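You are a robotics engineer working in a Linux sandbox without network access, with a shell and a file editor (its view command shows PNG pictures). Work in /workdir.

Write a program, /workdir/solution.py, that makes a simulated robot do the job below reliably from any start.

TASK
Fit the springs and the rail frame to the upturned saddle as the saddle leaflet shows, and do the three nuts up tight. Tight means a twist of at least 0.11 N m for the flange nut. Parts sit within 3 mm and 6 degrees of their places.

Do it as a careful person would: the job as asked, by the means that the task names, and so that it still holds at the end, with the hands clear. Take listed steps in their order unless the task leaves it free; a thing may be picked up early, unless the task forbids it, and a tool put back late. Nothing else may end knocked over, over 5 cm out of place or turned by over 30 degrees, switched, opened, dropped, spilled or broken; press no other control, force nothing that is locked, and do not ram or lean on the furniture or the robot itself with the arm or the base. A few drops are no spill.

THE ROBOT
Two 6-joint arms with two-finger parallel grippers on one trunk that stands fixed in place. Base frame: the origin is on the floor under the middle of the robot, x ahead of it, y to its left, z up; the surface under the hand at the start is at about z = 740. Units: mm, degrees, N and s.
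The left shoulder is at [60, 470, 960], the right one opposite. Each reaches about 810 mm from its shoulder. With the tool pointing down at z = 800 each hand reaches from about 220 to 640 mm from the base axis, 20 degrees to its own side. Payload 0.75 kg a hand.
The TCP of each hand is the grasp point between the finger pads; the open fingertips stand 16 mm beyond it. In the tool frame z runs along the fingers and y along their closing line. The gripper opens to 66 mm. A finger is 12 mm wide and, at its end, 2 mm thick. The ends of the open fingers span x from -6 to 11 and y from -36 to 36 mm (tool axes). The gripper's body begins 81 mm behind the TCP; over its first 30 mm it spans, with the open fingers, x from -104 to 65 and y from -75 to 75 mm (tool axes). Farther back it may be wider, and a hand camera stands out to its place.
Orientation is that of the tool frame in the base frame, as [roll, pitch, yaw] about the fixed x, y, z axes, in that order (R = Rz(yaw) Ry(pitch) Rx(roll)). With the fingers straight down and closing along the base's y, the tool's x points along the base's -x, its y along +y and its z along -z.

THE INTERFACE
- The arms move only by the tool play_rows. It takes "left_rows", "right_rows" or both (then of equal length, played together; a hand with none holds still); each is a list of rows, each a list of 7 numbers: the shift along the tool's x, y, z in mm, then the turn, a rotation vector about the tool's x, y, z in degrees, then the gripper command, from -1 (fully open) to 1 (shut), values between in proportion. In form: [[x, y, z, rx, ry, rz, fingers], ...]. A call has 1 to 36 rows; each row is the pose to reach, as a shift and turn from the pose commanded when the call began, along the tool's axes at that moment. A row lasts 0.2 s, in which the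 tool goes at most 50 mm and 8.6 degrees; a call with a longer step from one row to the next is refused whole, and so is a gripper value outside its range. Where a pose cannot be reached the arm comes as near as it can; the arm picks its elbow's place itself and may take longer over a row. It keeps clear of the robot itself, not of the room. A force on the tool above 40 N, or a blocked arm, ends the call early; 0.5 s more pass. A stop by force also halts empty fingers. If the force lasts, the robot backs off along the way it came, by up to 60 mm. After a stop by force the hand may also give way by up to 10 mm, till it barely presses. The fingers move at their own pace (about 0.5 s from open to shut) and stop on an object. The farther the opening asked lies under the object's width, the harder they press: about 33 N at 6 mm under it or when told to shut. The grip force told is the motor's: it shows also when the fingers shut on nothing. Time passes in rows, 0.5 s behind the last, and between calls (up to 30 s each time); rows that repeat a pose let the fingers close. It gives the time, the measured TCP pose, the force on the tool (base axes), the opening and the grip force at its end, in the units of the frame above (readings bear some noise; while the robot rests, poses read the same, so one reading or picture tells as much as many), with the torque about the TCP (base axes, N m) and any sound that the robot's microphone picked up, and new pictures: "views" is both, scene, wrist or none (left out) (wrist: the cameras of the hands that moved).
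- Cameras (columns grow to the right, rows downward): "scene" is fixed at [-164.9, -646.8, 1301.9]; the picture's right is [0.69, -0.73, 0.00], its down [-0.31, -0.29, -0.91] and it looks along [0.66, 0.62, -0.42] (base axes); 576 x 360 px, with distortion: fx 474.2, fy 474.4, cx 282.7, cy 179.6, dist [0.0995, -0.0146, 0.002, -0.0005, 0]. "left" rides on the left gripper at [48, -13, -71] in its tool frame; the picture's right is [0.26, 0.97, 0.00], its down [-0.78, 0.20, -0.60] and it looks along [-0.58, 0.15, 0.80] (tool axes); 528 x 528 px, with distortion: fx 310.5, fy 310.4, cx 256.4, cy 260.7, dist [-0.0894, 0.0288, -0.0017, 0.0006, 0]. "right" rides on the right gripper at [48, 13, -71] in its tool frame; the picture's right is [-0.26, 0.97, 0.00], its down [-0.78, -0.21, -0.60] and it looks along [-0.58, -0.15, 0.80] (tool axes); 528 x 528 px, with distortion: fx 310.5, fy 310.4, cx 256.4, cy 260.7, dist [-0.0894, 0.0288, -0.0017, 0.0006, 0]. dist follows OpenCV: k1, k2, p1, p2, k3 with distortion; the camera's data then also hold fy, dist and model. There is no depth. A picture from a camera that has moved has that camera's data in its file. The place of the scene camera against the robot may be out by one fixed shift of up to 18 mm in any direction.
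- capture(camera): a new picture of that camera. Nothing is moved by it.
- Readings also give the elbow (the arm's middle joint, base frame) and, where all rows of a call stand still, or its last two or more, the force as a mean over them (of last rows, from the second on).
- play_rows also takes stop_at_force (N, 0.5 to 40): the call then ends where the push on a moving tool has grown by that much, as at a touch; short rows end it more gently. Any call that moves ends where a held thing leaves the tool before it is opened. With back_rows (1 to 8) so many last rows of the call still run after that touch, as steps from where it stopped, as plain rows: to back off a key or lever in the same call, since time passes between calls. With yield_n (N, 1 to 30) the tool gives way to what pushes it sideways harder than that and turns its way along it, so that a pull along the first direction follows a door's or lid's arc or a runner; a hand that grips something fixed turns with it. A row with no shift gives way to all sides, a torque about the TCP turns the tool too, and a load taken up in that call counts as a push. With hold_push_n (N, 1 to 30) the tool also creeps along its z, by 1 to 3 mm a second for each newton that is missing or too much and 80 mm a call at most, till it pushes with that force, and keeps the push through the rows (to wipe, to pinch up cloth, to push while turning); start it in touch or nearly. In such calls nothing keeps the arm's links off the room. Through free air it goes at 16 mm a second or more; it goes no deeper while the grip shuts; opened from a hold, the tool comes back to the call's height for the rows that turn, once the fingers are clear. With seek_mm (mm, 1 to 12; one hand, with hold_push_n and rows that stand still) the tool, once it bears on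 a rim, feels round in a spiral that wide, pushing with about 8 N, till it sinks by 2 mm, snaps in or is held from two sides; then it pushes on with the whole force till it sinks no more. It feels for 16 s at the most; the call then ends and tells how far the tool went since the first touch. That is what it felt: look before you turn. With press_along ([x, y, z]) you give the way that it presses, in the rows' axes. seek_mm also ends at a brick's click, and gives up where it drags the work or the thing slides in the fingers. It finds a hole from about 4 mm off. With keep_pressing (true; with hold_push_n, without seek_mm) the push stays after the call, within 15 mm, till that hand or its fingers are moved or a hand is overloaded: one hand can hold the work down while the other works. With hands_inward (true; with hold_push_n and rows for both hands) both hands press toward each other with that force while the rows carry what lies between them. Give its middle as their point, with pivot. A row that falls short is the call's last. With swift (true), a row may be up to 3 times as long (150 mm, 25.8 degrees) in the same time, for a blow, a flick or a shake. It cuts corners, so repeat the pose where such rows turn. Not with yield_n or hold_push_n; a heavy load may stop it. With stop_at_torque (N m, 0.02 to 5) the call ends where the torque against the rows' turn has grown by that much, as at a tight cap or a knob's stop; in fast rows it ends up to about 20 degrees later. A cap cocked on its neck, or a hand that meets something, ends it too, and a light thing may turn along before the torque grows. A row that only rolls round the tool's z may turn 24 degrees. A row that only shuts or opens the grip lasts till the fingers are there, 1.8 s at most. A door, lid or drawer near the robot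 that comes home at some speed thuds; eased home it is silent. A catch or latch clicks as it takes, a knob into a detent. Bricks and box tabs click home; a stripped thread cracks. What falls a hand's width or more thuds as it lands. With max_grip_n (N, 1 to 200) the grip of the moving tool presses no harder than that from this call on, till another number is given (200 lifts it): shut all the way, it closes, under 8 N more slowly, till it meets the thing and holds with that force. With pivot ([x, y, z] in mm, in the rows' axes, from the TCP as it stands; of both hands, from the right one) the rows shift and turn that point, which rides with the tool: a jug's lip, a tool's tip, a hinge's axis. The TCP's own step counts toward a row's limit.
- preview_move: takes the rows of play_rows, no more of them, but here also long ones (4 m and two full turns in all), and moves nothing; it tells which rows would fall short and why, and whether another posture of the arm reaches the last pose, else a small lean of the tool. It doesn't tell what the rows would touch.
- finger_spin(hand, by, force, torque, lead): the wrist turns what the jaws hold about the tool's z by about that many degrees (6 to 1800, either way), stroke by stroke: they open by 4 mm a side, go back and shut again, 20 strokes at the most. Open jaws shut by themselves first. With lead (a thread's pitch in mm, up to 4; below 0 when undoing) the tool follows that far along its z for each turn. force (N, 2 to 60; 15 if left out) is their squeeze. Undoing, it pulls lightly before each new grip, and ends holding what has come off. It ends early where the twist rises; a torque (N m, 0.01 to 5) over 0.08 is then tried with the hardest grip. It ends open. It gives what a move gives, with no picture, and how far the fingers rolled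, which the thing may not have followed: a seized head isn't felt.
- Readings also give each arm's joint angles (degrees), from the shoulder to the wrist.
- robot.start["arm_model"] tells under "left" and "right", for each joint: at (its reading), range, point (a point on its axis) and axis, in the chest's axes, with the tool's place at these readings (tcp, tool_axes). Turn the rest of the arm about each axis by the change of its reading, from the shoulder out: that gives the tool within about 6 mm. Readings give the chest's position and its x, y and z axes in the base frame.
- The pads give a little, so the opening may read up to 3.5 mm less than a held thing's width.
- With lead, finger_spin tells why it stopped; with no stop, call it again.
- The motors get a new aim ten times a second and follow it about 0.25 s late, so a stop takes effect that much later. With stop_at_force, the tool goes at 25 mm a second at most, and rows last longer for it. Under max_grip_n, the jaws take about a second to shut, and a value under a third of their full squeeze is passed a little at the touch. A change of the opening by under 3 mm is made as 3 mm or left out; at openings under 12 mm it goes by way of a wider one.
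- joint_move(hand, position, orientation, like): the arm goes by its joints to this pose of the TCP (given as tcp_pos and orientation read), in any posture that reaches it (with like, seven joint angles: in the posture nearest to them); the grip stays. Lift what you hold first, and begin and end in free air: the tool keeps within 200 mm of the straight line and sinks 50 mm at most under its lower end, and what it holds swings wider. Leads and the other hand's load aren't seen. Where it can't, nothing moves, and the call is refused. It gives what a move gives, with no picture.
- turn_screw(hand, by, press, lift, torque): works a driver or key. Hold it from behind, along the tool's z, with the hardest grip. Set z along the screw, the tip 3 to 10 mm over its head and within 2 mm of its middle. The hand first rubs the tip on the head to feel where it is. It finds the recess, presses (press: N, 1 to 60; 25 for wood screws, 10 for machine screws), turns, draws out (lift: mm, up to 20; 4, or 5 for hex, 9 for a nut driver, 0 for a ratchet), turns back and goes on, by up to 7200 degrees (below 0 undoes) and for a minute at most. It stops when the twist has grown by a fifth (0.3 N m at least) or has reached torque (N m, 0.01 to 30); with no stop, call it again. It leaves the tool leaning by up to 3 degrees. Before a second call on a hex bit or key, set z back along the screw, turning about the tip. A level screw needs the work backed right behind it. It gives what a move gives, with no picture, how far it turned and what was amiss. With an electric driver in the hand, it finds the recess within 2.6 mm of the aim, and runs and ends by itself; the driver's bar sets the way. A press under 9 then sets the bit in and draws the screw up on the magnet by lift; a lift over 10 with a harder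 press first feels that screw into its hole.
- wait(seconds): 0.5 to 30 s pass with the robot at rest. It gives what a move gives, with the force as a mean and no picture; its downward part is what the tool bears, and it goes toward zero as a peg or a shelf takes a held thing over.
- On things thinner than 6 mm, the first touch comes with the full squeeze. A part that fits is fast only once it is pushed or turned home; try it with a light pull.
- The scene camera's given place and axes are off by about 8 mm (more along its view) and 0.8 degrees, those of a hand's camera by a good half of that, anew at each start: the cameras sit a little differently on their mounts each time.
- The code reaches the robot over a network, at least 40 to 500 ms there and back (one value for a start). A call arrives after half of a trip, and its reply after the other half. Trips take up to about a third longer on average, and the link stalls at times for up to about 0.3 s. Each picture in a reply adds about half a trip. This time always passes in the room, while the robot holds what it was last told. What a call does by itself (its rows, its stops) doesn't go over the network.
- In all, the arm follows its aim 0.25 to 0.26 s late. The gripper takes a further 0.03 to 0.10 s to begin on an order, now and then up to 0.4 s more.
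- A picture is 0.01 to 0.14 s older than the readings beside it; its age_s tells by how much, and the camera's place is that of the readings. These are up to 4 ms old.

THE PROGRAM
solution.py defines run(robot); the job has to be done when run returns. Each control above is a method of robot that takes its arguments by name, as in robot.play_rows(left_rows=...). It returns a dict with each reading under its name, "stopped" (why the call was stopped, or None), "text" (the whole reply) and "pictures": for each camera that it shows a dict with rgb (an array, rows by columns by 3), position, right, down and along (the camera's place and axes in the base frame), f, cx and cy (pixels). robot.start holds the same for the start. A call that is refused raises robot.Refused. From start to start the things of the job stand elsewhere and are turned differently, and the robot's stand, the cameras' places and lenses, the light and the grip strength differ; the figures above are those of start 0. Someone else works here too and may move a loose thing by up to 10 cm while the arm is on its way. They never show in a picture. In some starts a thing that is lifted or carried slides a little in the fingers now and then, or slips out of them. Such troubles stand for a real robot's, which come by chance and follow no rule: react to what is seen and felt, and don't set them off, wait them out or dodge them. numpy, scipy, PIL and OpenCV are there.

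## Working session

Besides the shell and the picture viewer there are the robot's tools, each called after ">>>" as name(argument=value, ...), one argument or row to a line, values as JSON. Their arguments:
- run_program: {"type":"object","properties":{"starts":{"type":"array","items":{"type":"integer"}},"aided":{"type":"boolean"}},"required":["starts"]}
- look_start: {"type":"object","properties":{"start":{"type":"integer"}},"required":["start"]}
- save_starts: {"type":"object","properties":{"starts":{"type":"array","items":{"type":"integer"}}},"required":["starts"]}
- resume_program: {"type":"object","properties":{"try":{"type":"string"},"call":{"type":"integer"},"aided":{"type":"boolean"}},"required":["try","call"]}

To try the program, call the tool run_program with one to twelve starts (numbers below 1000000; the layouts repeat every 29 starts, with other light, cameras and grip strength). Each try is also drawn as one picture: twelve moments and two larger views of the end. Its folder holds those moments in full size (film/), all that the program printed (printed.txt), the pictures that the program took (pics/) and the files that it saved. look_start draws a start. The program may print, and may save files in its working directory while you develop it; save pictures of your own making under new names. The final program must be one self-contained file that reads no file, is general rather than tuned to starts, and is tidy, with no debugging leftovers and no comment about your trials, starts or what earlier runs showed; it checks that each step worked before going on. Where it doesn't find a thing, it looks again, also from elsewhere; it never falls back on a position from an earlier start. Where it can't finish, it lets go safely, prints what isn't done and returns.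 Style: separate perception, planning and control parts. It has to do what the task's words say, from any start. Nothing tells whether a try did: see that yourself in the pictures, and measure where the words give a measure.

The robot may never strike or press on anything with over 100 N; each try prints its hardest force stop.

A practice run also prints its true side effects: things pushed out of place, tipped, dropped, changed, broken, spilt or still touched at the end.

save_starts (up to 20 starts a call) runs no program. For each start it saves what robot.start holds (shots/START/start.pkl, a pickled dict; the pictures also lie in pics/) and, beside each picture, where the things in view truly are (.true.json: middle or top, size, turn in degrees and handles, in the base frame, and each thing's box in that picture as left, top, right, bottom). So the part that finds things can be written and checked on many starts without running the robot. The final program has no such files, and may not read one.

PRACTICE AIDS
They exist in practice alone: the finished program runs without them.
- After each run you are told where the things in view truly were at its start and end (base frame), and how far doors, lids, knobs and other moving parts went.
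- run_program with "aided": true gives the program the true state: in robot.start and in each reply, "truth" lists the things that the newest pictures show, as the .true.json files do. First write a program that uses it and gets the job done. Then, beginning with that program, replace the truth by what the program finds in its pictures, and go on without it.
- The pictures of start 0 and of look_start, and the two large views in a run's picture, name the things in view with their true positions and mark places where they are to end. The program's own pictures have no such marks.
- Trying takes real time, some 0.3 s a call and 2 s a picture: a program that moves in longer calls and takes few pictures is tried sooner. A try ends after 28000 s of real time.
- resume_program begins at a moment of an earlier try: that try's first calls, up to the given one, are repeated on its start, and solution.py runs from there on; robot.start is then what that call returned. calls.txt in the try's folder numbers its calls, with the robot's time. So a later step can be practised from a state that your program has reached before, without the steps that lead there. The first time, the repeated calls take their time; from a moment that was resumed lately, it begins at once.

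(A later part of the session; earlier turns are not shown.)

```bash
        arm.go(self._tool(self.yaw), step=5)
        self._centre()

    def _centre(self):
        for _ in range(2):
            target = self._tool(self.yaw)
            if length((inverse(target) @ self.arm.tool)[:3, 3] * (1, 0.6, 1)) > 2.3:
                self.arm.go(target, step=5, learn=False)

    def _stroke(self, end, swing_step):
        """Grips and turns. Tells whether the nut gave way all along."""
        middle = (self.yaw + end) / 2
        whole = self.arm.follow(self._arc(end, -NUT_LEAD * (self.yaw - end) / 360), swing_step=swing_step, opening=0,
                                learn=False, swift=True, stop_at_torque=self.SEATED)
        self.yaw = middle + wrapped(bearing(-self.arm.tool[:3, 0]) - middle)
        self.scene.saddle_touched()
        return whole

    def _swing_back(self, look):
        start = self._first_flats()
        if not self.arm.follow(self._arc(start), swing_step=18, opening=self.strokes.OPENING, look=look, swift=True):
            raise Setback(f"the {self.arm.side} arm was stopped at a flange nut")
        self.yaw = start
        if look:
            self._sight(self.arm.see(), 3.0)
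        self._centre()

    def _withdraw(self):
        self.arm.set_opening(self.strokes.OPENING)
        self.arm.rise(22)

    def _tighten(self):
        """Turns on by small steps. Tells whether the twist rose high enough."""
        arm, peak = self.arm, 0.0
        arm.set_opening(0)
        for _ in range(8):
            arm.turn_on(arm.joints_for(self._tool(self.yaw - 3)) - arm.joints_for(self._tool(self.yaw)))
            self.yaw -= 3
            peak = max(peak, arm.twist if arm.opening > NUT_FLATS - 1.5 else 0.0)
            if peak > self.TARGET or (peak > self.ENOUGH and arm.twist < peak - 0.03):
                break
        self.scene.saddle_touched()
        if peak < self.ENOUGH:
            self._withdraw()
            self._approach()
        return peak >= self.ENOUGH


E
cat > src/90_job.py <<'E'
# ======================================================================================
# The job
# ======================================================================================


class Job:
    PATIENCE = 8        # setbacks in one step
    OVERVIEWS = [(450, 40), (450, -80), (450, 160), (520, 0), (400, -40)]       # base frame
    SIGHTS = {"left": [(-120, 130), (70, 130), (70, 310), (-120, 330)],
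              "right": [(-120, -60), (80, -40), (70, -240), (-100, -300)]}
    CLOSE_SIGHTS = [(x, y) for x, ys in ((-165, range(-360, 361, 144)), (-25, range(360, -361, -144)),
                                         (115, range(-360, 361, 144))) for y in ys]
    LOOKS = ((FRAME,), (LARGE_SPRING,), (LOWER_CUP, UPPER_CUP), (BRACE,), (NOSE_SPRING,), (NUT,))

    def __init__(self, robot):
        self.scene = Scene()
        self.arms = [Arm(robot, side, self.scene) for side in ("left", "right")]
        self.steps, self.slack_nuts = leaflet_steps(), []
        self.handling, self.surveyed = None, False

    def undone(self):
        return ([f"the {step.name} is not fitted" for step in self.steps]
                + [f"the {step.name} is not tight" for step, _ in self.slack_nuts])

    def run(self):
        setbacks = 0
        while self.undone() and setbacks < self.PATIENCE:
            try:
                if setbacks:
                    self.recover()
                self.fit_next(setbacks) if self.steps else self.tighten_next()
                setbacks = 0
            except Setback as setback:
                print(f"Setback: {setback}.")
                setbacks, self.surveyed = setbacks + 1, False
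        self.stand_clear()

    # ---- looking

    def orient(self, arm):
        """Finds the board from above, if the arm has lost it or not yet seen it."""
        if arm.oriented:
            return
        arm.errors = ArmErrors(arm.linkage, arm.mount, np.eye(4))
        known = [carry(inverse(other.errors.base), (-25, 20, 0))[:2] for other in self.arms if other.oriented]
        for index, (x, y) in enumerate(known + self.OVERVIEWS):
            tool = viewpoint(arm, np.array([x, y, TABLE_Z + 30]), 330, 20 * (index % 3))
            if tool is not None and not arm.oriented:
                arm.jump(tool)
                arm.look(place=False)
                arm.find_board()
        if not arm.oriented:
            raise Setback("the saddle cannot be found")

    def survey(self, effort):
        """Finds all loose parts anew; looks closer, and from other sides, while one that is needed is missing."""
        pictures = []
        for arm in self.arms:
            self.make_room(arm)
            if not arm.oriented:
                self.orient(arm)
                pictures.append(arm.see())
            pictures += self.view(arm, self.SIGHTS[arm.side], 300, 0)
        self.scene.loose = []
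        if not self.discover(pictures):
            for arm, sign in zip(self.arms, (1, -1)):
                self.make_room(arm)
                pictures = pictures[-14:] + self.view(arm, [(x, y) for x, y in self.CLOSE_SIGHTS if sign * y > 0],
                                                      230, (30, -30, 0)[effort % 3])
                if self.discover(pictures):
                    break
        self.surveyed = True

    def view(self, arm, points, distance, turn_by):
        tools = [viewpoint(arm, np.array([x, y, 10.0]), distance, turn_by) for x, y in points]
        balls = self.scene.obstacles()
        return [arm.travel(tool, 15, look=True) for tool in tools
                if tool is not None and clearance(tool, (FULL_OPENING,), balls) > 15]

    def missing(self, kinds):
        return sum(step.kind in kinds for step in self.steps) - sum(part.kind in kinds for part in self.scene.loose)

    def discover(self, pictures):
        for kinds in self.LOOKS:
            if self.missing(kinds) > 0:
                self.scene.discover(kinds, pictures, Scene.LOW, Scene.HIGH, self.missing(kinds))
        return all(self.missing(kinds) <= 0 for kinds in self.LOOKS)

    # ---- working

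    def fit_next(self, effort):
        step = self.steps[0]
        if not self.surveyed or not any(part.kind is step.kind for part in self.scene.loose):
            self.survey(effort)
        for _ in range(4):
            parts = [part for part in self.scene.loose if part.kind is step.kind]
            plan = plan_move(self.scene, self.arms, parts, raised(self.scene.saddle.pose @ step.place, step.drop),
                             step.gates[0] + 12)
            if plan is None:
                raise Setback(f"the {step.kind.name} cannot be {'reached' if parts else 'found'}")
            move, direct = plan
            self.make_room(move.arm)
            self.handling = Handling(move)
            self.handling.take()
            if direct:
                self.check_seat(step, self.handling.part, self.handling.put_on(step))
                return
            self.handling.set_down(move.goal)
        raise Setback(f"the {step.kind.name} cannot be brought to its place")

    def check_seat(self, step, part, picture):
        fit = self.scene.refit(part, [picture], 1.5, 2.0, 2.0, 8.0 if part.kind is NUT else 1.0)
        self.steps.remove(step)
        if part.kind is NUT:
            self.slack_nuts.append((step, part))

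    def tighten_next(self):
        _, nut = self.slack_nuts[0]
        for arm in self.arms:
            if not arm.oriented:
                self.make_room(arm)
                self.orient(arm)
        strokes = Strokes(self.scene, self.arms, nut)
        if np.isinf(strokes.cost):
            raise Setback("a flange nut cannot be reached")
        self.make_room(strokes.arm)
        Tightening(strokes, nut).run()
        self.slack_nuts.pop(0)

    # ---- keeping out of the way

    def park(self, arm):
        home = tool_at(np.array([300.0, 380.0 if arm.side == "left" else -380.0, 990.0]), 0)
        if length((arm.linkage.tool(arm.joints) - home)[:3, 3]) < 60:
            return
        if arm.oriented:
            arm.travel(arm.errors.base @ home, 25)
        else:
            arm.jump(arm.errors.base @ home)

    def make_room(self, arm):
        for other in self.arms:
            if other is not arm:
                self.park(other)

    def recover(self):
        """Frees both hands and lifts them clear of the work."""
        for arm in self.arms:
            if arm.held and self.handling.gripped:
                arm.rise(max(125 - (arm.tool @ arm.hold)[2, 3], 5))
                self.set_aside(arm)
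            elif arm.held or arm.grip > 0.9:
                arm.held = None
                arm.set_opening(min(arm.opening + 14, FULL_OPENING))
            if arm.lag.astray or arm.tip[2] < 135:
                arm.rise(max(135 - arm.tip[2], 10))

    def set_aside(self, arm):
        move = self.handling.move

        def cost(berth):
            return berth.leaving[self.arms.index(arm), move.family] + length((berth.where[:3, 3] - arm.tip)[:2]) / 150

        berths = [berth.examine(self.scene) for berth in sorted(rests(self.scene, self.arms, arm.held), key=cost)[:6]]
        self.handling.set_down(move.goal_at(min(berths + [move.source], key=cost)))

    def stand_clear(self):
        for _ in range(3):
            try:
                self.recover()
                for arm in self.arms:
                    self.park(arm)
                return
            except Setback as setback:
                print(f"Setback: {setback}.")


def run(robot):
    job = Job(robot)
    job.run()
    undone = job.undone()
    print("Not done: " + "; ".join(undone) + "." if undone else "The saddle is assembled and its three nuts are tight.")
E
python3 - <<'E'
def sub(path,a,b,n=1):
    s=open(path).read(); assert s.count(a)>=1,(path,a); open(path,'w').write(s.replace(a,b,n))
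sub('/workdir/src/50_kinematics.py','''    def doubt_base(self, shift, angle):
        self.covariance[self.BASE, self.BASE] += np.diag([shift, shift, 0, 0, 0, angle]) ** 2
''','''    def doubting_base(self, shift, angle):
        """A copy that allows for a board that has been pushed."""
        errors = copy.copy(self)
        errors.covariance = self.covariance.copy()
        errors.covariance[self.BASE, self.BASE] += np.diag([shift, shift, 0, 0, 0, angle]) ** 2
        return errors
''')
E
cat dev/t_plan.py
```

```text
from off import *
class FakeRobot: pass
def world(k):
    st=pickle.load(open(f'/workdir/shots/{k}/start.pkl','rb')); R=FakeRobot(); R.start=st
    T={}
    for fn in glob.glob(f'/workdir/shots/{k}/pics/*.true.json'):
        for t in json.load(open(fn))['things']: T[(t['name'],tuple(t['centre']))]=t
    B=[np.array(c) for n,c in T if n=='saddle board'][0]; B[2]=749
    S=Scene(); arms=[Arm(R,s,S) for s in ('left','right')]
    for A in arms: A.errors.base=pose(-B)
    for (n,c),t in T.items():
        c=np.array(c)-B; yaw=t.get('yaw',0)+90; tilt=t.get('tilt',0)
        kind={'spring cup':LOWER_CUP if tilt<90 else UPPER_CUP,'large coil spring':LARGE_SPRING,'small nose spring':NOSE_SPRING,'rail frame':FRAME,'cross brace':BRACE,'flange nut':NUT}.get(n)
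        if kind is None: continue
        if kind is FRAME:
            P=flat_pose(0,0,0,yaw)@pose((0,0,0),turn(tilt*X_AXIS)); P[:3,3]=c-carry(P,(0,-10,-1))
        elif kind is BRACE: P=flat_pose(*(c-(0,0,2)),90)
        else:
            P=pose((0,0,0),turn(tilt*Y_AXIS) if kind.evidence=='coil' else None); P[:3,3]=c-carry(P,(0,0,kind.height/2))
        S.loose.append(Part(kind,P))
    return S,arms,B
def goals():
    G=[]; rear=STUD_TIPS[[1,0]]
    for kind,z in ((LOWER_CUP,28),(LARGE_SPRING,26.3),(UPPER_CUP,80.2)): G+=[(kind,pose((x,y,z)),tz-z+12) for x,y,tz in rear]
    G+=[(NOSE_SPRING,pose((0,-94.1,22.7)),72),(FRAME,pose((0,0,89.2)),35),(BRACE,pose((0,76,92.2)),32)]
    G+=[(NUT,pose((x,y,z-16)),26) for x,y,z in STUD_TIPS]
    return [(k,SADDLE_ON_BOARD@p,r) for k,p,r in G]
def pit(T): return angle_between(T[:3,2],-Z_AXIS)
if __name__=='__main__':
  for k in map(int,sys.argv[1:]):
    S,arms,B=world(k); t0=time.time(); out=[]
    for kind,g,rise in goals():
        opts=[]
        for p in [p for p in S.loose if p.kind is kind]:
            src,tg=Berth(S,p,p.pose,40,True),Berth(S,p,g,rise,False)
            opts+=[(Move(A,src,tg),p) for A in arms]
        if not opts: out.append('missing'); continue
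        m,p=min(opts,key=lambda o:o[0].cost)
        out.append(f"{m.arm.side[0]} {m.cost:.1f} p{pit(m.goal@m.grip):.0f}" if np.isfinite(m.cost) else '   ---   ')
        S.loose.remove(p); p.pose=g; S.fitted.append(p)
    print(k,B[:2],' | '.join(out),'%.0fs'%(time.time()-t0))
```

```bash
cd /workdir && ls -la . src dev old && wc -l src/*.py dev/*.py
```

```text
.:
total 44
drwxr-xr-x 10 agent agent 4096 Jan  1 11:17 .
drwxr-xr-x 22 root  root  4096 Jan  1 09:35 ..
drwxr-xr-x  3 agent agent 4096 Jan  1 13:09 dev
drwxr-xr-x  4 agent agent 4096 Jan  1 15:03 old
drwxr-xr-x  2 agent agent 4096 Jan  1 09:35 pics
drwxr-xr-x 22 agent agent 4096 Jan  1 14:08 runs
drwxr-xr-x 42 agent agent 4096 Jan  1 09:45 shots
-rw-r--r--  1 agent agent 3794 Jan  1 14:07 solution.py
drwxr-xr-x  2 agent agent 4096 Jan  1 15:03 src
drwxr-xr-x  3 agent agent 4096 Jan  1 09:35 start0
drwxr-xr-x  2 agent agent 4096 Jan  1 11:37 tmp

dev:
total 140
drwxr-xr-x  3 agent agent 4096 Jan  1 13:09 .
drwxr-xr-x 10 agent agent 4096 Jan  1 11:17 ..
drwxr-xr-x  2 agent agent 4096 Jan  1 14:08 __pycache__
-rw-r--r--  1 agent agent 1795 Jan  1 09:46 base.py
-rw-r--r--  1 agent agent 1015 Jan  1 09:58 click.py
-rw-r--r--  1 agent agent 2550 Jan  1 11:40 common.py
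-rw-r--r--  1 agent agent  645 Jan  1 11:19 draw.py
-rw-r--r--  1 agent agent  766 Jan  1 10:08 err.py
-rw-r--r--  1 agent agent 3007 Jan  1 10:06 fingerfit.py
-rw-r--r--  1 agent agent 5245 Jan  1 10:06 geo.py
-rw-r--r--  1 agent agent 3924 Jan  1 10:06 geofit.py
-rw-r--r--  1 agent agent 5003 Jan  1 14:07 hooks.py
-rw-r--r--  1 agent agent 1456 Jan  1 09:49 kin.py
-rw-r--r--  1 agent agent  308 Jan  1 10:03 load.py
-rw-r--r--  1 agent agent 1964 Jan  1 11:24 off.py
-rw-r--r--  1 agent agent  284 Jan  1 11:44 ov.py
-rw-r--r--  1 agent agent 1083 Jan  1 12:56 plot.py
-rw-r--r--  1 agent agent 5742 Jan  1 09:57 sfm.py
-rw-r--r--  1 agent agent  693 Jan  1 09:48 sheet.py
-rw-r--r--  1 agent agent  644 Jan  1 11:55 t_detect.py
-rw-r--r--  1 agent agent 1134 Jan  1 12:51 t_fric.py
-rw-r--r--  1 agent agent  488 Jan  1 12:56 t_fric2.py
-rw-r--r--  1 agent agent  554 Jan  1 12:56 t_fric3.py
-rw-r--r--  1 agent agent 2039 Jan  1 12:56 t_fric4.py
-rw-r--r--  1 agent agent  924 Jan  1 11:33 t_leaf.py
-rw-r--r--  1 agent agent 1038 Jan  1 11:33 t_ortho.py
-rw-r--r--  1 agent agent 2267 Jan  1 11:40 t_plan.py
-rw-r--r--  1 agent agent 1018 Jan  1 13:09 t_reach.py
-rw-r--r--  1 agent agent  800 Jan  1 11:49 t_refit.py
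-rw-r--r--  1 agent agent  689 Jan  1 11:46 t_ring.py
-rw-r--r--  1 agent agent 1713 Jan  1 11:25 t_spring.py
-rw-r--r--  1 agent agent  447 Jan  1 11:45 t_zoomfit.py

old:
total 24
drwxr-xr-x  4 agent agent 4096 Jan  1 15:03 .
drwxr-xr-x 10 agent agent 4096 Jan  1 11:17 ..
-rw-r--r--  1 agent agent 1322 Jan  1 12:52 sol_011.py
-rw-r--r--  1 agent agent 1277 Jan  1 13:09 sol_013.py
drwxr-xr-x  2 agent agent 4096 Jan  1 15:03 src_016
drwxr-xr-x  2 agent agent 4096 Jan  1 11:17 src_a

src:
total 136
drwxr-xr-x  2 agent agent  4096 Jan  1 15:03 .
drwxr-xr-x 10 agent agent  4096 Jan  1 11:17 ..
-rw-r--r--  1 agent agent  2641 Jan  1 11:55 10_geometry.py
-rw-r--r--  1 agent agent 10449 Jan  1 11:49 20_solids.py
-rw-r--r--  1 agent agent 12738 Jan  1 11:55 30_picture.py
-rw-r--r--  1 agent agent 12685 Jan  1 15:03 40_kit.py
-rw-r--r--  1 agent agent  6787 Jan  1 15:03 50_kinematics.py
-rw-r--r--  1 agent agent 12905 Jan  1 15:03 60_scene.py
-rw-r--r--  1 agent agent 17804 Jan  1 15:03 70_planning.py
-rw-r--r--  1 agent agent 11121 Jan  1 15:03 80_arm.py
-rw-r--r--  1 agent agent  6815 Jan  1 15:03 85_handling.py
-rw-r--r--  1 agent agent  5762 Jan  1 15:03 87_nuts.py
-rw-r--r--  1 agent agent  7689 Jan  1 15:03 90_job.py
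   101 src/10_geometry.py
   217 src/20_solids.py
   244 src/30_picture.py
   242 src/40_kit.py
   132 src/50_kinematics.py
   230 src/60_scene.py
   342 src/70_planning.py
   243 src/80_arm.py
   157 src/85_handling.py
   130 src/87_nuts.py
   182 src/90_job.py
    35 dev/base.py
    17 dev/click.py
    46 dev/common.py
     9 dev/draw.py
    13 dev/err.py
    54 dev/fingerfit.py
    67 dev/geo.py
    65 dev/geofit.py
    87 dev/hooks.py
    35 dev/kin.py
     6 dev/load.py
    29 dev/off.py
     4 dev/ov.py
    14 dev/plot.py
    98 dev/sfm.py
    13 dev/sheet.py
     9 dev/t_detect.py
    21 dev/t_fric.py
    12 dev/t_fric2.py
     7 dev/t_fric3.py
    36 dev/t_fric4.py
    19 dev/t_leaf.py
    17 dev/t_ortho.py
    41 dev/t_plan.py
    18 dev/t_reach.py
    10 dev/t_refit.py
    10 dev/t_ring.py
    22 dev/t_spring.py
     7 dev/t_zoomfit.py
  3041 total
```

```bash
cd /workdir && cat src/00*.py src/10*.py src/20*.py src/30*.py 2>/dev/null
```

```text
import copy
import itertools
from functools import cached_property

import cv2
import numpy as np
from scipy.interpolate import CubicSpline
from scipy.linalg import block_diag
from scipy.spatial import ConvexHull
from scipy.spatial.transform import Rotation


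# ======================================================================================
# Geometry (mm and degrees; a pose is a 4 x 4 matrix)
# ======================================================================================

X_AXIS, Y_AXIS, Z_AXIS = np.eye(3)


def unit(v):
    v = np.asarray(v, float)
    return v / np.maximum(np.linalg.norm(v, axis=-1, keepdims=True), 1e-9)


def length(v):
    return float(np.linalg.norm(v))


def turn(rotvec):
    return cv2.Rodrigues(np.radians(np.asarray(rotvec, float)))[0]


def rotvec_of(matrix):
    return Rotation.from_matrix(matrix[:3, :3]).as_rotvec(degrees=True)


def pose(place=(0, 0, 0), rotation=None):
    matrix = np.eye(4)
    matrix[:3, 3] = place
    if rotation is not None:
        matrix[:3, :3] = rotation
    return matrix


def flat_pose(x, y, z, yaw=0.0):
    return pose((x, y, z), turn(yaw * Z_AXIS))


def inverse(matrix):
    return pose(-matrix[:3, :3].T @ matrix[:3, 3], matrix[:3, :3].T)


def carry(matrix, points):
    return np.asarray(points, float) @ matrix[:3, :3].T + matrix[:3, 3]


def nudged(matrix, twist):
    """The pose shifted by twist[:3] and turned about its own origin by twist[3:]."""
    return pose(matrix[:3, 3] + twist[:3], turn(twist[3:]) @ matrix[:3, :3])


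def twist_between(start, end):
    return np.r_[end[:3, 3] - start[:3, 3], rotvec_of(end[:3, :3] @ start[:3, :3].T)]


def shifted(matrix, shift):
    return pose(matrix[:3, 3] + shift, matrix[:3, :3])


def turned_about(matrix, point, rotvec):
    rotation = turn(rotvec)
    return pose(point + rotation @ (matrix[:3, 3] - point), rotation @ matrix[:3, :3])


def angle_between(a, b):
    return float(np.degrees(np.arctan2(length(np.cross(a, b)), np.dot(a, b))))


def swing(a, b):
    """The shortest rotation vector that takes direction a to direction b."""
    return unit(np.cross(a, b)) * angle_between(a, b)


def bearing(v):
    return float(np.degrees(np.arctan2(v[1], v[0])))


def wrapped(angle, period=360.0):
    return (angle + period / 2) % period - period / 2


def circle(count):
    angles = (np.arange(count) + 0.5) * 2 * np.pi / count
    return np.c_[np.cos(angles), np.sin(angles), np.zeros(count)]


def along(start, end, step):
    count = max(1, int(round(length(np.subtract(end, start)) / step)))
    return start + (np.arange(count)[:, None] + 0.5) / count * np.subtract(end, start)


# ======================================================================================
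# Solids: each gives its outline as seen from an eye, and where rays strike it
# ======================================================================================

DARK, LIGHT, IRON, STEEL, BRASS, COIL = range(6)    # how a solid stands out from what is behind it
WIRE, HOLE, CREASE = range(6, 9)                    # marks on a body: a bright line, a dark spot, any edge


def grazing(points, tangents, outward, eye, rounding):
    """Outline points of a rounded edge, with the normals of their planes through the eye."""
    normals = unit(np.cross(tangents, points - eye))
    normals *= np.where(np.sum(normals * outward, 1) < 0, -1.0, 1.0)[:, None]
    return points + rounding * normals, normals


def wall_outline(base, outward, low, high, eye, rounding):
    """The outline of an upright wall: its far edge where it faces the eye, else its near one."""
    near, far = (high, low) if eye[2] > (low + high) / 2 else (low, high)
    facing = np.sum((eye - base) * outward, 1) > 0
    points = base - rounding * outward
    heights = np.where(facing, far, near)
    points[:, 2] = heights + rounding * np.sign((low + high) / 2 - heights)
    return (*grazing(points, np.cross(Z_AXIS, outward), outward, eye, rounding), facing)


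def slab_span(eye, rays, low, high):
    rise = np.where(np.abs(rays[:, 2]) < 1e-6, 1e-6, rays[:, 2])
    a, b = (low - eye[2]) / rise, (high - eye[2]) / rise
    return np.maximum(np.minimum(a, b), 0.0), np.maximum(a, b)


class Rod:
    def __init__(self, start, end, radius, look, step=2.5):
        self.start, self.end = np.array(start, float), np.array(end, float)
        self.radius, self.look = radius, look
        self.axis, self.span = unit(self.end - self.start), length(self.end - self.start)
        self.line = along(self.start, self.end, step)

    def outline(self, eye):
        side = unit(np.cross(self.axis, self.line - eye))
        normals = np.r_[side, -side]
        return np.r_[self.line, self.line] + self.radius * normals, normals

    def strike(self, eye, rays):
        offset, slant = self.start - eye, rays @ self.axis
        place = (slant * (rays @ offset) - offset @ self.axis) / np.maximum(1 - slant ** 2, 1e-6)
        nearest = offset + np.clip(place, 0, self.span)[:, None] * self.axis
        depth = np.sum(nearest * rays, 1)
        gap = np.sum(nearest ** 2, 1) - depth ** 2
        return np.where((gap < self.radius ** 2) & (depth > 0), depth, np.inf)

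    def surface(self):
        return self.line, np.full(len(self.line), self.radius)


class Disc:
    """An upright cylinder, with or without a bore. edges: which of its edges show well."""

    def __init__(self, x, y, radius, low, high, look, bore=0.0, rounding=0.0, edges=("rim",), step=2.0):
        self.centre, self.radius, self.low, self.high = np.array([x, y, 0.0]), radius, low, high
        self.look, self.bore, self.rounding, self.edges = look, bore, rounding, edges
        self.ring = circle(max(10, int(round(2 * np.pi * radius / step))))
        self.flank = Rod((x, y, low), (x, y, high), radius, look)

    def outline(self, eye):
        pieces = [(np.zeros((0, 3)), np.zeros((0, 3)))]
        if "rim" in self.edges or "top" in self.edges:
            points, normals, facing = wall_outline(self.centre + self.radius * self.ring, self.ring,
                                                   self.low, self.high, eye, self.rounding)
            keep = np.ones_like(facing) if "rim" in self.edges else ~facing
            pieces.append((points[keep], normals[keep]))
        if "flank" in self.edges and length((eye - self.centre)[:2]) > 2 * self.radius:
            pieces.append(self.flank.outline(eye))
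        if "bore" in self.edges:
            ring = circle(16)
            pieces.append(wall_outline(self.centre + self.bore * ring, -ring, self.low, self.high, eye, 0)[:2])
        return tuple(np.concatenate(column) for column in zip(*pieces))

    def strike(self, eye, rays):
        enter, leave = slab_span(eye, rays, self.low, self.high)
        offset, flat = (eye - self.centre)[:2], rays[:, :2]
        speed, lead = np.maximum(np.sum(flat ** 2, 1), 1e-9), flat @ offset

        def radius2(depth):
            return offset @ offset + 2 * lead * depth + speed * depth ** 2

        nearest = np.clip(-lead / speed, enter, np.maximum(leave, enter))
        struck = (leave > enter) & (radius2(nearest) < self.radius ** 2)
        struck &= np.maximum(radius2(enter), radius2(leave)) > self.bore ** 2
        side = (-lead - np.sqrt(np.maximum(lead ** 2 - speed * (offset @ offset - self.radius ** 2), 0))) / speed
        return np.where(struck, np.maximum(enter, side), np.inf)

    def surface(self):
        levels = np.linspace(self.low, self.high, 2 + int((self.high - self.low) / 6))
        rings = [self.centre + self.radius * self.ring[::2] + z * Z_AXIS for z in levels]
        rings.append(self.centre + self.radius / 2 * self.ring[::3] + self.high * Z_AXIS)
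        points = np.concatenate(rings)
        return points, np.zeros(len(points))


class Ring:
    """A round mark on whichever of a body's level faces is turned to the eye. side: 1 its near part, -1 its far part."""

    def __init__(self, x, y, radius, low, high, look, side=0, step=2.0):
        self.centre, self.radius, self.low, self.high = np.array([x, y, 0.0]), radius, low, high
        self.look, self.side = look, side
        self.ring = circle(max(12, int(round(2 * np.pi * radius / step))))

    def outline(self, eye):
        points = self.centre + self.radius * self.ring + (self.high if eye[2] > self.low else self.low) * Z_AXIS
        keep = self.side * np.sum(unit(eye - points) * self.ring, 1) >= 0.05 * abs(self.side)
        return grazing(points[keep], np.cross(Z_AXIS, self.ring[keep]), self.ring[keep], eye, 0)

    def strike(self, eye, rays):
        return np.full(len(rays), np.inf)

    def surface(self):
        return np.zeros((0, 3)), np.zeros(0)


class Prism:
    """An upright prism over a polygon that is given anticlockwise."""

    def __init__(self, corners, low, high, look, rounding=0.0, edges=("rim",), step=2.5):
        self.corners = np.c_[np.array(corners, float), np.zeros(len(corners))]
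        self.low, self.high, self.look, self.rounding, self.edges = low, high, look, rounding, edges
        self.sides = np.roll(self.corners, -1, 0) - self.corners
        lines = [along(a, a + side, step) for a, side in zip(self.corners, self.sides)]
        self.base = np.concatenate(lines)
        self.outward = np.repeat(unit(np.cross(self.sides, Z_AXIS)), [len(line) for line in lines], 0)

    def outline(self, eye):
        points, normals, facing = wall_outline(self.base, self.outward, self.low, self.high, eye, self.rounding)
        keep = np.full(len(points), "rim" in self.edges) | (~facing & ("top" in self.edges))
        return points[keep], normals[keep]

    def covers(self, points):
        above = self.corners[:, 1] > points[:, 1:2]
        run = self.sides[:, 0] / np.where(np.abs(self.sides[:, 1]) < 1e-9, 1e-9, self.sides[:, 1])
        crossing = self.corners[:, 0] + (points[:, 1:2] - self.corners[:, 1]) * run > points[:, :1]
        return np.sum((above != np.roll(above, -1, 1)) & crossing, 1) % 2 == 1

    def strike(self, eye, rays):
        enter, leave = slab_span(eye, rays, self.low, self.high)
        struck = np.full(len(rays), np.inf)
        for share in (1.0, 0.5, 0.0):
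            depth = enter + share * (leave - enter)
            struck = np.where((leave > enter) & self.covers(eye + depth[:, None] * rays), depth, struck)
        return struck

    def surface(self):
        points = np.r_[self.base + self.low * Z_AXIS, self.base + self.high * Z_AXIS]
        return points, np.zeros(len(points))


class Skirt:
    """The saddle's wall, whose top is a round bead along a closed curve."""

    look = DARK

    def __init__(self, half_curve, height, radius, count=200):
        half = np.array(half_curve, float)
        knots = np.r_[half, half[-2::-1] * (-1, 1)]
        steps = np.r_[0, np.cumsum(np.linalg.norm(np.diff(knots, axis=0), axis=1))]
        spline = CubicSpline(steps, knots, bc_type="periodic")
        places = np.arange(count) * steps[-1] / count
        self.line = np.c_[spline(places), np.full(count, height)]
        self.tangents = unit(np.c_[spline(places, 1), np.zeros(count)])
        self.outward = np.cross(self.tangents, Z_AXIS)
        self.height, self.radius = height, radius
        self.outer = Prism((self.line + radius * self.outward)[::4, :2], 0, height, DARK)
        self.inner = Prism((self.line - radius * self.outward)[::4, :2], 0, height, DARK)

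    def outline(self, eye):
        sight = unit(self.line - eye)
        lean = np.sum(sight * self.outward, 1)
        side = np.sign(lean)[:, None] * self.outward
        points, normals = grazing(self.line, self.tangents, side, eye, self.radius)
        keep = (lean > 0.2) | (lean < -0.08)
        return points[keep], normals[keep]

    def strike(self, eye, rays):
        enter, leave = slab_span(eye, rays, 0.0, self.height)
        top, foot = eye + enter[:, None] * rays, eye + leave[:, None] * rays
        floor = top + (foot - top) * 0.3
        inside = self.inner.covers(top) & self.inner.covers(floor)
        struck = (self.outer.covers(top) | self.outer.covers(floor) | self.outer.covers(foot)) & ~inside
        return np.where(struck & (leave > enter), enter, np.inf)

    def surface(self):
        return self.line, np.full(len(self.line), self.radius)


class Hull:
    """The convex hull of some points; it only hides and obstructs."""

    def __init__(self, points):
        self.planes = np.unique(np.round(ConvexHull(points).equations, 6), axis=0)

    def hides(self, eye, rays, margin):
        height, rate = self.planes[:, :3] @ eye + self.planes[:, 3] - margin, rays @ self.planes[:, :3].T
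        depth = -height / np.where(np.abs(rate) < 1e-9, 1e-9, rate)
        return np.where(rate < 0, depth, 0).max(1) < np.where(rate >= 0, depth, np.inf).min(1)

    def distance(self, points):
        return (points @ self.planes[:, :3].T + self.planes[:, 3]).max(-1)


def box(x0, x1, y0, y1):
    return [(x0, y0), (x1, y0), (x1, y1), (x0, y1)]


def mirrored(half):
    """A polygon or point set from its half at x >= 0."""
    return list(half) + [(-x, y) for x, y in half[::-1] if x > 0]


class Body:
    """Solids that move as one. Its pose is None while its place is unknown."""

    def __init__(self, solids, where=None):
        self.solids, self.pose = solids, where
        self.sharp = solids[0].look != COIL     # whether its outline is fine enough to steer by

    def outline(self, eye):
        local = carry(inverse(self.pose), eye)
        pieces = [solid.outline(local) for solid in self.solids]
        looks = np.repeat([solid.look for solid in self.solids], [len(points) for points, _ in pieces])
        points, normals = (np.concatenate(column) for column in zip(*pieces))
        return carry(self.pose, points), normals @ self.pose[:3, :3].T, looks

    def strikes(self, eye, rays):
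        local, turned = carry(inverse(self.pose), eye), rays @ self.pose[:3, :3]
        return [(solid.look, solid.strike(local, turned)) for solid in self.solids]

    def surface(self):
        points, radii = (np.concatenate(column) for column in zip(*(solid.surface() for solid in self.solids)))
        return carry(self.pose, points), radii

    def at(self, where):
        return Body(self.solids, where)


# ======================================================================================
# Perception: pictures, their edges, and poses fitted to the edges
# ======================================================================================


class Picture:
    """A hand camera's picture. Its pose (x right, y down, z along the view) is set from outside."""

    def __init__(self, data):
        self.size = np.array(np.shape(data["rgb"])[1::-1])
        self.focal = np.array([data["f"], data.get("fy", data["f"])], float)
        self.centre = np.array([data["cx"], data["cy"]], float)
        self.dist = np.array(data.get("dist", np.zeros(5)), float)
        self.pose = np.eye(4)
        self.free = np.ones(self.size[::-1], bool)      # where the fingers are not
        self.wood, self.evidence = 0.4, {}              # the warmth of the board in it; layers made from that
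        red, green, blue = cv2.split(cv2.GaussianBlur(np.asarray(data["rgb"], np.float32), (0, 0), 0.6))
        self.bright, self.blue = (red + green) / 2 + 12, blue + 12

    @property
    def eye(self):
        return self.pose[:3, 3]

    @cached_property
    def warm(self):
        """High on brass, middling on wood and leather, low on iron and steel, in light and shade alike."""
        return np.log(self.bright / self.blue)

    def coil_layers(self, width):
        """With gaps of that many pixels closed: the warmth, and the depth of the fine pattern."""
        brush = cv2.getStructuringElement(cv2.MORPH_ELLIPSE, (int(width) | 1,) * 2)
        level = np.log(self.bright + 12)
        pattern = cv2.morphologyEx(level, cv2.MORPH_CLOSE, brush) - cv2.morphologyEx(level, cv2.MORPH_OPEN, brush)
        return cv2.morphologyEx(self.warm, cv2.MORPH_OPEN, brush), pattern

    def project(self, points):
        """Pixels of points; points that are not well ahead of the lens land far outside."""
        local = (np.asarray(points, float) - self.eye) @ self.pose[:3, :3]
        depth = np.maximum(local[..., 2], 1e-3)
        x, y = local[..., 0] / depth, local[..., 1] / depth
        r2 = x * x + y * y
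        ahead = r2 < 2.6
        x, y, r2 = np.where(ahead, x, 0), np.where(ahead, y, 0), np.where(ahead, r2, 0)
        k1, k2, p1, p2, k3 = self.dist
        gain = 1 + r2 * (k1 + r2 * (k2 + r2 * k3))
        bent = np.stack([x * gain + 2 * p1 * x * y + p2 * (r2 + 2 * x * x),
                         y * gain + 2 * p2 * x * y + p1 * (r2 + 2 * y * y)], -1)
        return np.where(ahead[..., None], bent * self.focal + self.centre, -1e4)

    def rays(self, pixels):
        matrix = np.array([[self.focal[0], 0, self.centre[0]], [0, self.focal[1], self.centre[1]], [0, 0, 1]])
        flat = cv2.undistortPointsIter(np.asarray(pixels, float).reshape(-1, 1, 2), matrix, self.dist,
                                       None, None, (cv2.TERM_CRITERIA_COUNT, 12, 0)).reshape(-1, 2)
        return unit(np.c_[flat, np.ones(len(flat))]) @ self.pose[:3, :3].T

    def framed(self, pixels, border=4):
        return np.all((pixels >= border) & (pixels < self.size - 1 - border), -1)

    def shows(self, pixels):
        column, row = np.moveaxis(np.clip(np.rint(pixels), 0, self.size - 1).astype(int), -1, 0)
        return self.framed(pixels) & self.free[row, column]

    @staticmethod
    def sample(layer, pixels):
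        pixels = pixels.astype(np.float32)
        return cv2.remap(layer, pixels[..., 0], pixels[..., 1], cv2.INTER_LINEAR, borderMode=cv2.BORDER_REPLICATE)

    def edge_strength(self, pixels, looks, grain):
        """Along each row of pixels (half a grain apart, going outward): how much it looks like that edge."""
        def slope(layer, relative):
            values = self.sample(layer, pixels)
            return (values[:, 2:] - values[:, :-2]) / (cv2.blur(values, (21, 1))[:, 1:-1] + 8 if relative else 1)

        def soft(layer):
            return cv2.GaussianBlur(layer, (0, 0), 0.7 * grain)

        rise = coil = wire = slope(self.bright, True)
        warming = rise - slope(self.blue, True)
        contrast = 0.3 * np.abs(rise)
        if np.any((looks == COIL) | (looks == WIRE)):
            warmth, pattern = self.coil_layers(np.clip(7 * grain, 7, 25))
            coil = 1.5 * slope(soft(warmth), False) - 0.4 * slope(soft(pattern), False)
            shine = np.log(self.sample(soft(self.blue), pixels) + 20)
            wire = 0.5 * (shine - cv2.blur(shine, (15, 1)))[:, 1:-1]
        return np.choose(looks[:, None], [rise, -rise, warming + 0.4 * rise + 0.5 * contrast,
                                          1.3 * warming + contrast * np.clip(1 + 40 * warming, 0, 1),
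                                          -1.3 * warming + contrast * np.clip(1 - 40 * warming, 0, 1),
                                          coil, wire, rise, np.abs(rise)])


class Edges:
    """Outline points in one picture, each with the edges found across it."""

    CANDIDATES, FAINTEST, CLEAR = 3, 0.02, 0.07

    def __init__(self, picture, points, normals, looks, owners=None):
        self.picture, self.points, self.normals, self.looks, self.owners = picture, points, normals, looks, owners
        self.pixels = picture.project(points)
        across = (picture.project(points + 0.05 * normals) - self.pixels) / 0.05
        scale, rough = np.maximum(np.linalg.norm(across, axis=1), 1e-3), (looks == COIL) | (looks == WIRE)
        self.grain = max(1.0, 0.9 * np.median(scale[rough])) if rough.any() else 1.0    # springs have no fine outline
        self.scale = scale / np.where(rough, self.grain, 1.0)
        self.across = across / self.scale[:, None]

    def search(self, reach):
        """The offsets of the strongest edges within reach (pixels), and the trust in each."""
        if not len(self.points):
            return np.zeros((2, 0, self.CANDIDATES))
        steps = np.arange(-2 * reach - 8, 2 * reach + 9) / 2
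        strength = self.picture.edge_strength(self.pixels[:, None] + steps[:, None] * self.across[:, None],
                                              self.looks, self.grain)
        strength = cv2.GaussianBlur(strength, (5, 1), 1.0)[:, 6:-6]
        before, here, after = strength[:, :-2], strength[:, 1:-1], strength[:, 2:]
        peaks = np.where((here >= before) & (here > after) & (here > self.FAINTEST), here, 0)
        places = steps[8:-8] + 0.25 * (after - before) / np.maximum(2 * here - before - after, 1e-9)
        best = np.argsort(-peaks, axis=1)[:, :self.CANDIDATES]
        strengths = np.take_along_axis(peaks, best, 1)
        trust = np.minimum(strengths / self.CLEAR, 1) * np.sqrt(strengths / np.maximum(strengths[:, :1], 1e-6))
        return np.where(strengths > 0, np.take_along_axis(places, best, 1), 1e3), trust

    def slopes(self, centre):
        """Pixels that the outline moves per mm of shift and per degree of turn about centre."""
        return self.scale[:, None] * np.c_[self.normals, np.radians(np.cross(self.points - centre, self.normals))]


def clear_edges(picture, bodies, others):
    """The bodies' outlines where they are in the picture, unhidden and not inside their own body."""
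    outlines = [body.outline(picture.eye) for body in bodies]
    owners = np.repeat(np.arange(len(bodies)), [len(outline[0]) for outline in outlines])
    points, normals, looks = (np.concatenate(column) for column in zip(*outlines))
    keep = np.flatnonzero(picture.shows(picture.project(points)))
    depth = np.linalg.norm(points[keep] - picture.eye, axis=1)
    beside = points[keep] + normals[keep] * (0.7 + 2.0 * depth / picture.focal[0])[:, None]
    rays, clear = unit(beside - picture.eye), np.ones(len(keep), bool)
    for index, body in enumerate(list(bodies) + list(others)):
        for look, struck in body.strikes(picture.eye, rays):
            alike = (looks[keep] == look) & (look != LIGHT) & ((owners[keep] == index) | (look == COIL))
            behind = (struck > depth - 0.5) | ((looks[keep] >= WIRE) & (owners[keep] == index))
            clear &= behind & ~(alike & np.isfinite(struck))
    keep = keep[clear]
    return Edges(picture, points[keep], normals[keep], looks[keep], owners[keep])


class Fit:
    """The poses near `starts` whose outlines lie best on edges.

    sight(*poses) gives pairs of Edges and their slopes; the columns of `spread` are one-sigma twists.
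    share: the part of the outline that lies on an edge; count: its points; covariance: of the twists.
    """

    GUESSES, POINT_WEIGHT = 500, 0.7

    def __init__(self, sight, starts, spread):
        self.sight, self.starts, self.spread = sight, starts, spread
        self.steps, self.information = np.zeros(spread.shape[1]), np.eye(spread.shape[1])
        self.share, self.count = 0.0, 0
        reach = self._look(None)
        if reach > 5:
            self._search(reach)
            self._look(5)
        for tolerances in ((3.0, 2.0, 1.5), (1.2, 1.0, 1.0)):
            if self.count:
                self.steps = self._descend(self.steps, tolerances)
                self._look(4)
        if self.count:
            self.steps = self._descend(self.steps, (1.0, 1.0))
            self.share = float(np.mean(self._match(self.steps[None], 1.5)[1]))
        self.pose = self.poses[0]
        self.covariance = spread @ np.linalg.inv(self.information) @ spread.T
        self.support = self.share * self.count

    @property
    def poses(self):
        return [nudged(start, twist) for start, twist in zip(self.starts, (self.spread @ self.steps).reshape(-1, 6))]

    def _look(self, reach):
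        self.origin = self.steps
        views = self.sight(*self.poses)
        self.slopes = np.concatenate([slopes for _, slopes in views]) @ self.spread
        self.count = len(self.slopes)
        if not self.count:
            return 0
        reach = reach or int(np.clip(2.5 * np.percentile(np.linalg.norm(self.slopes, axis=1), 85) + 1, 4, 40))
        self.offsets, self.trust = np.concatenate([edges.search(reach) for edges, _ in views], 1)
        return reach

    def _match(self, steps, tolerance, every=1):
        misses = self.offsets[::every] - ((steps - self.origin) @ self.slopes[::every].T)[..., None]
        weights = self.trust[::every] / (1 + (misses / tolerance) ** 2) ** 2
        best = np.argmax(weights, -1)[..., None]
        return np.take_along_axis(misses, best, -1)[..., 0], np.take_along_axis(weights, best, -1)[..., 0]

    def _descend(self, steps, tolerances):
        for tolerance in tolerances:
            misses, weights = (row[0] for row in self._match(steps[None], tolerance))
            weights = weights * self.POINT_WEIGHT / tolerance ** 2
            self.information = np.eye(len(steps)) + self.slopes.T @ (self.slopes * weights[:, None])
            steps = steps + np.linalg.solve(self.information, self.slopes.T @ (weights * misses) - steps)
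        return steps

    def _search(self, reach):
        guesses = np.random.default_rng(0).normal(0, 1.15, (self.GUESSES, len(self.steps)))
        guesses[0] = 0
        wide = 1.5 + reach / 6
        scores = self._match(guesses, wide, 1 + self.count // 250)[1].sum(1)
        tolerances = np.geomspace(wide, 1.5, 7)
        ends = np.array([self._descend(guess, tolerances) for guess in guesses[np.argsort(-scores)[:8]]])
        self.steps = ends[np.argmax(self._match(ends, 2.0)[1].sum(1) - 0.5 * np.sum(ends ** 2, 1))]


def fit_body(body, pictures, others, spread):
    def sight(where):
        views = [clear_edges(picture, [body.at(where)], others) for picture in pictures]
        return [(edges, edges.slopes(where[:3, 3])) for edges in views]

    return Fit(sight, [body.pose], spread)
```

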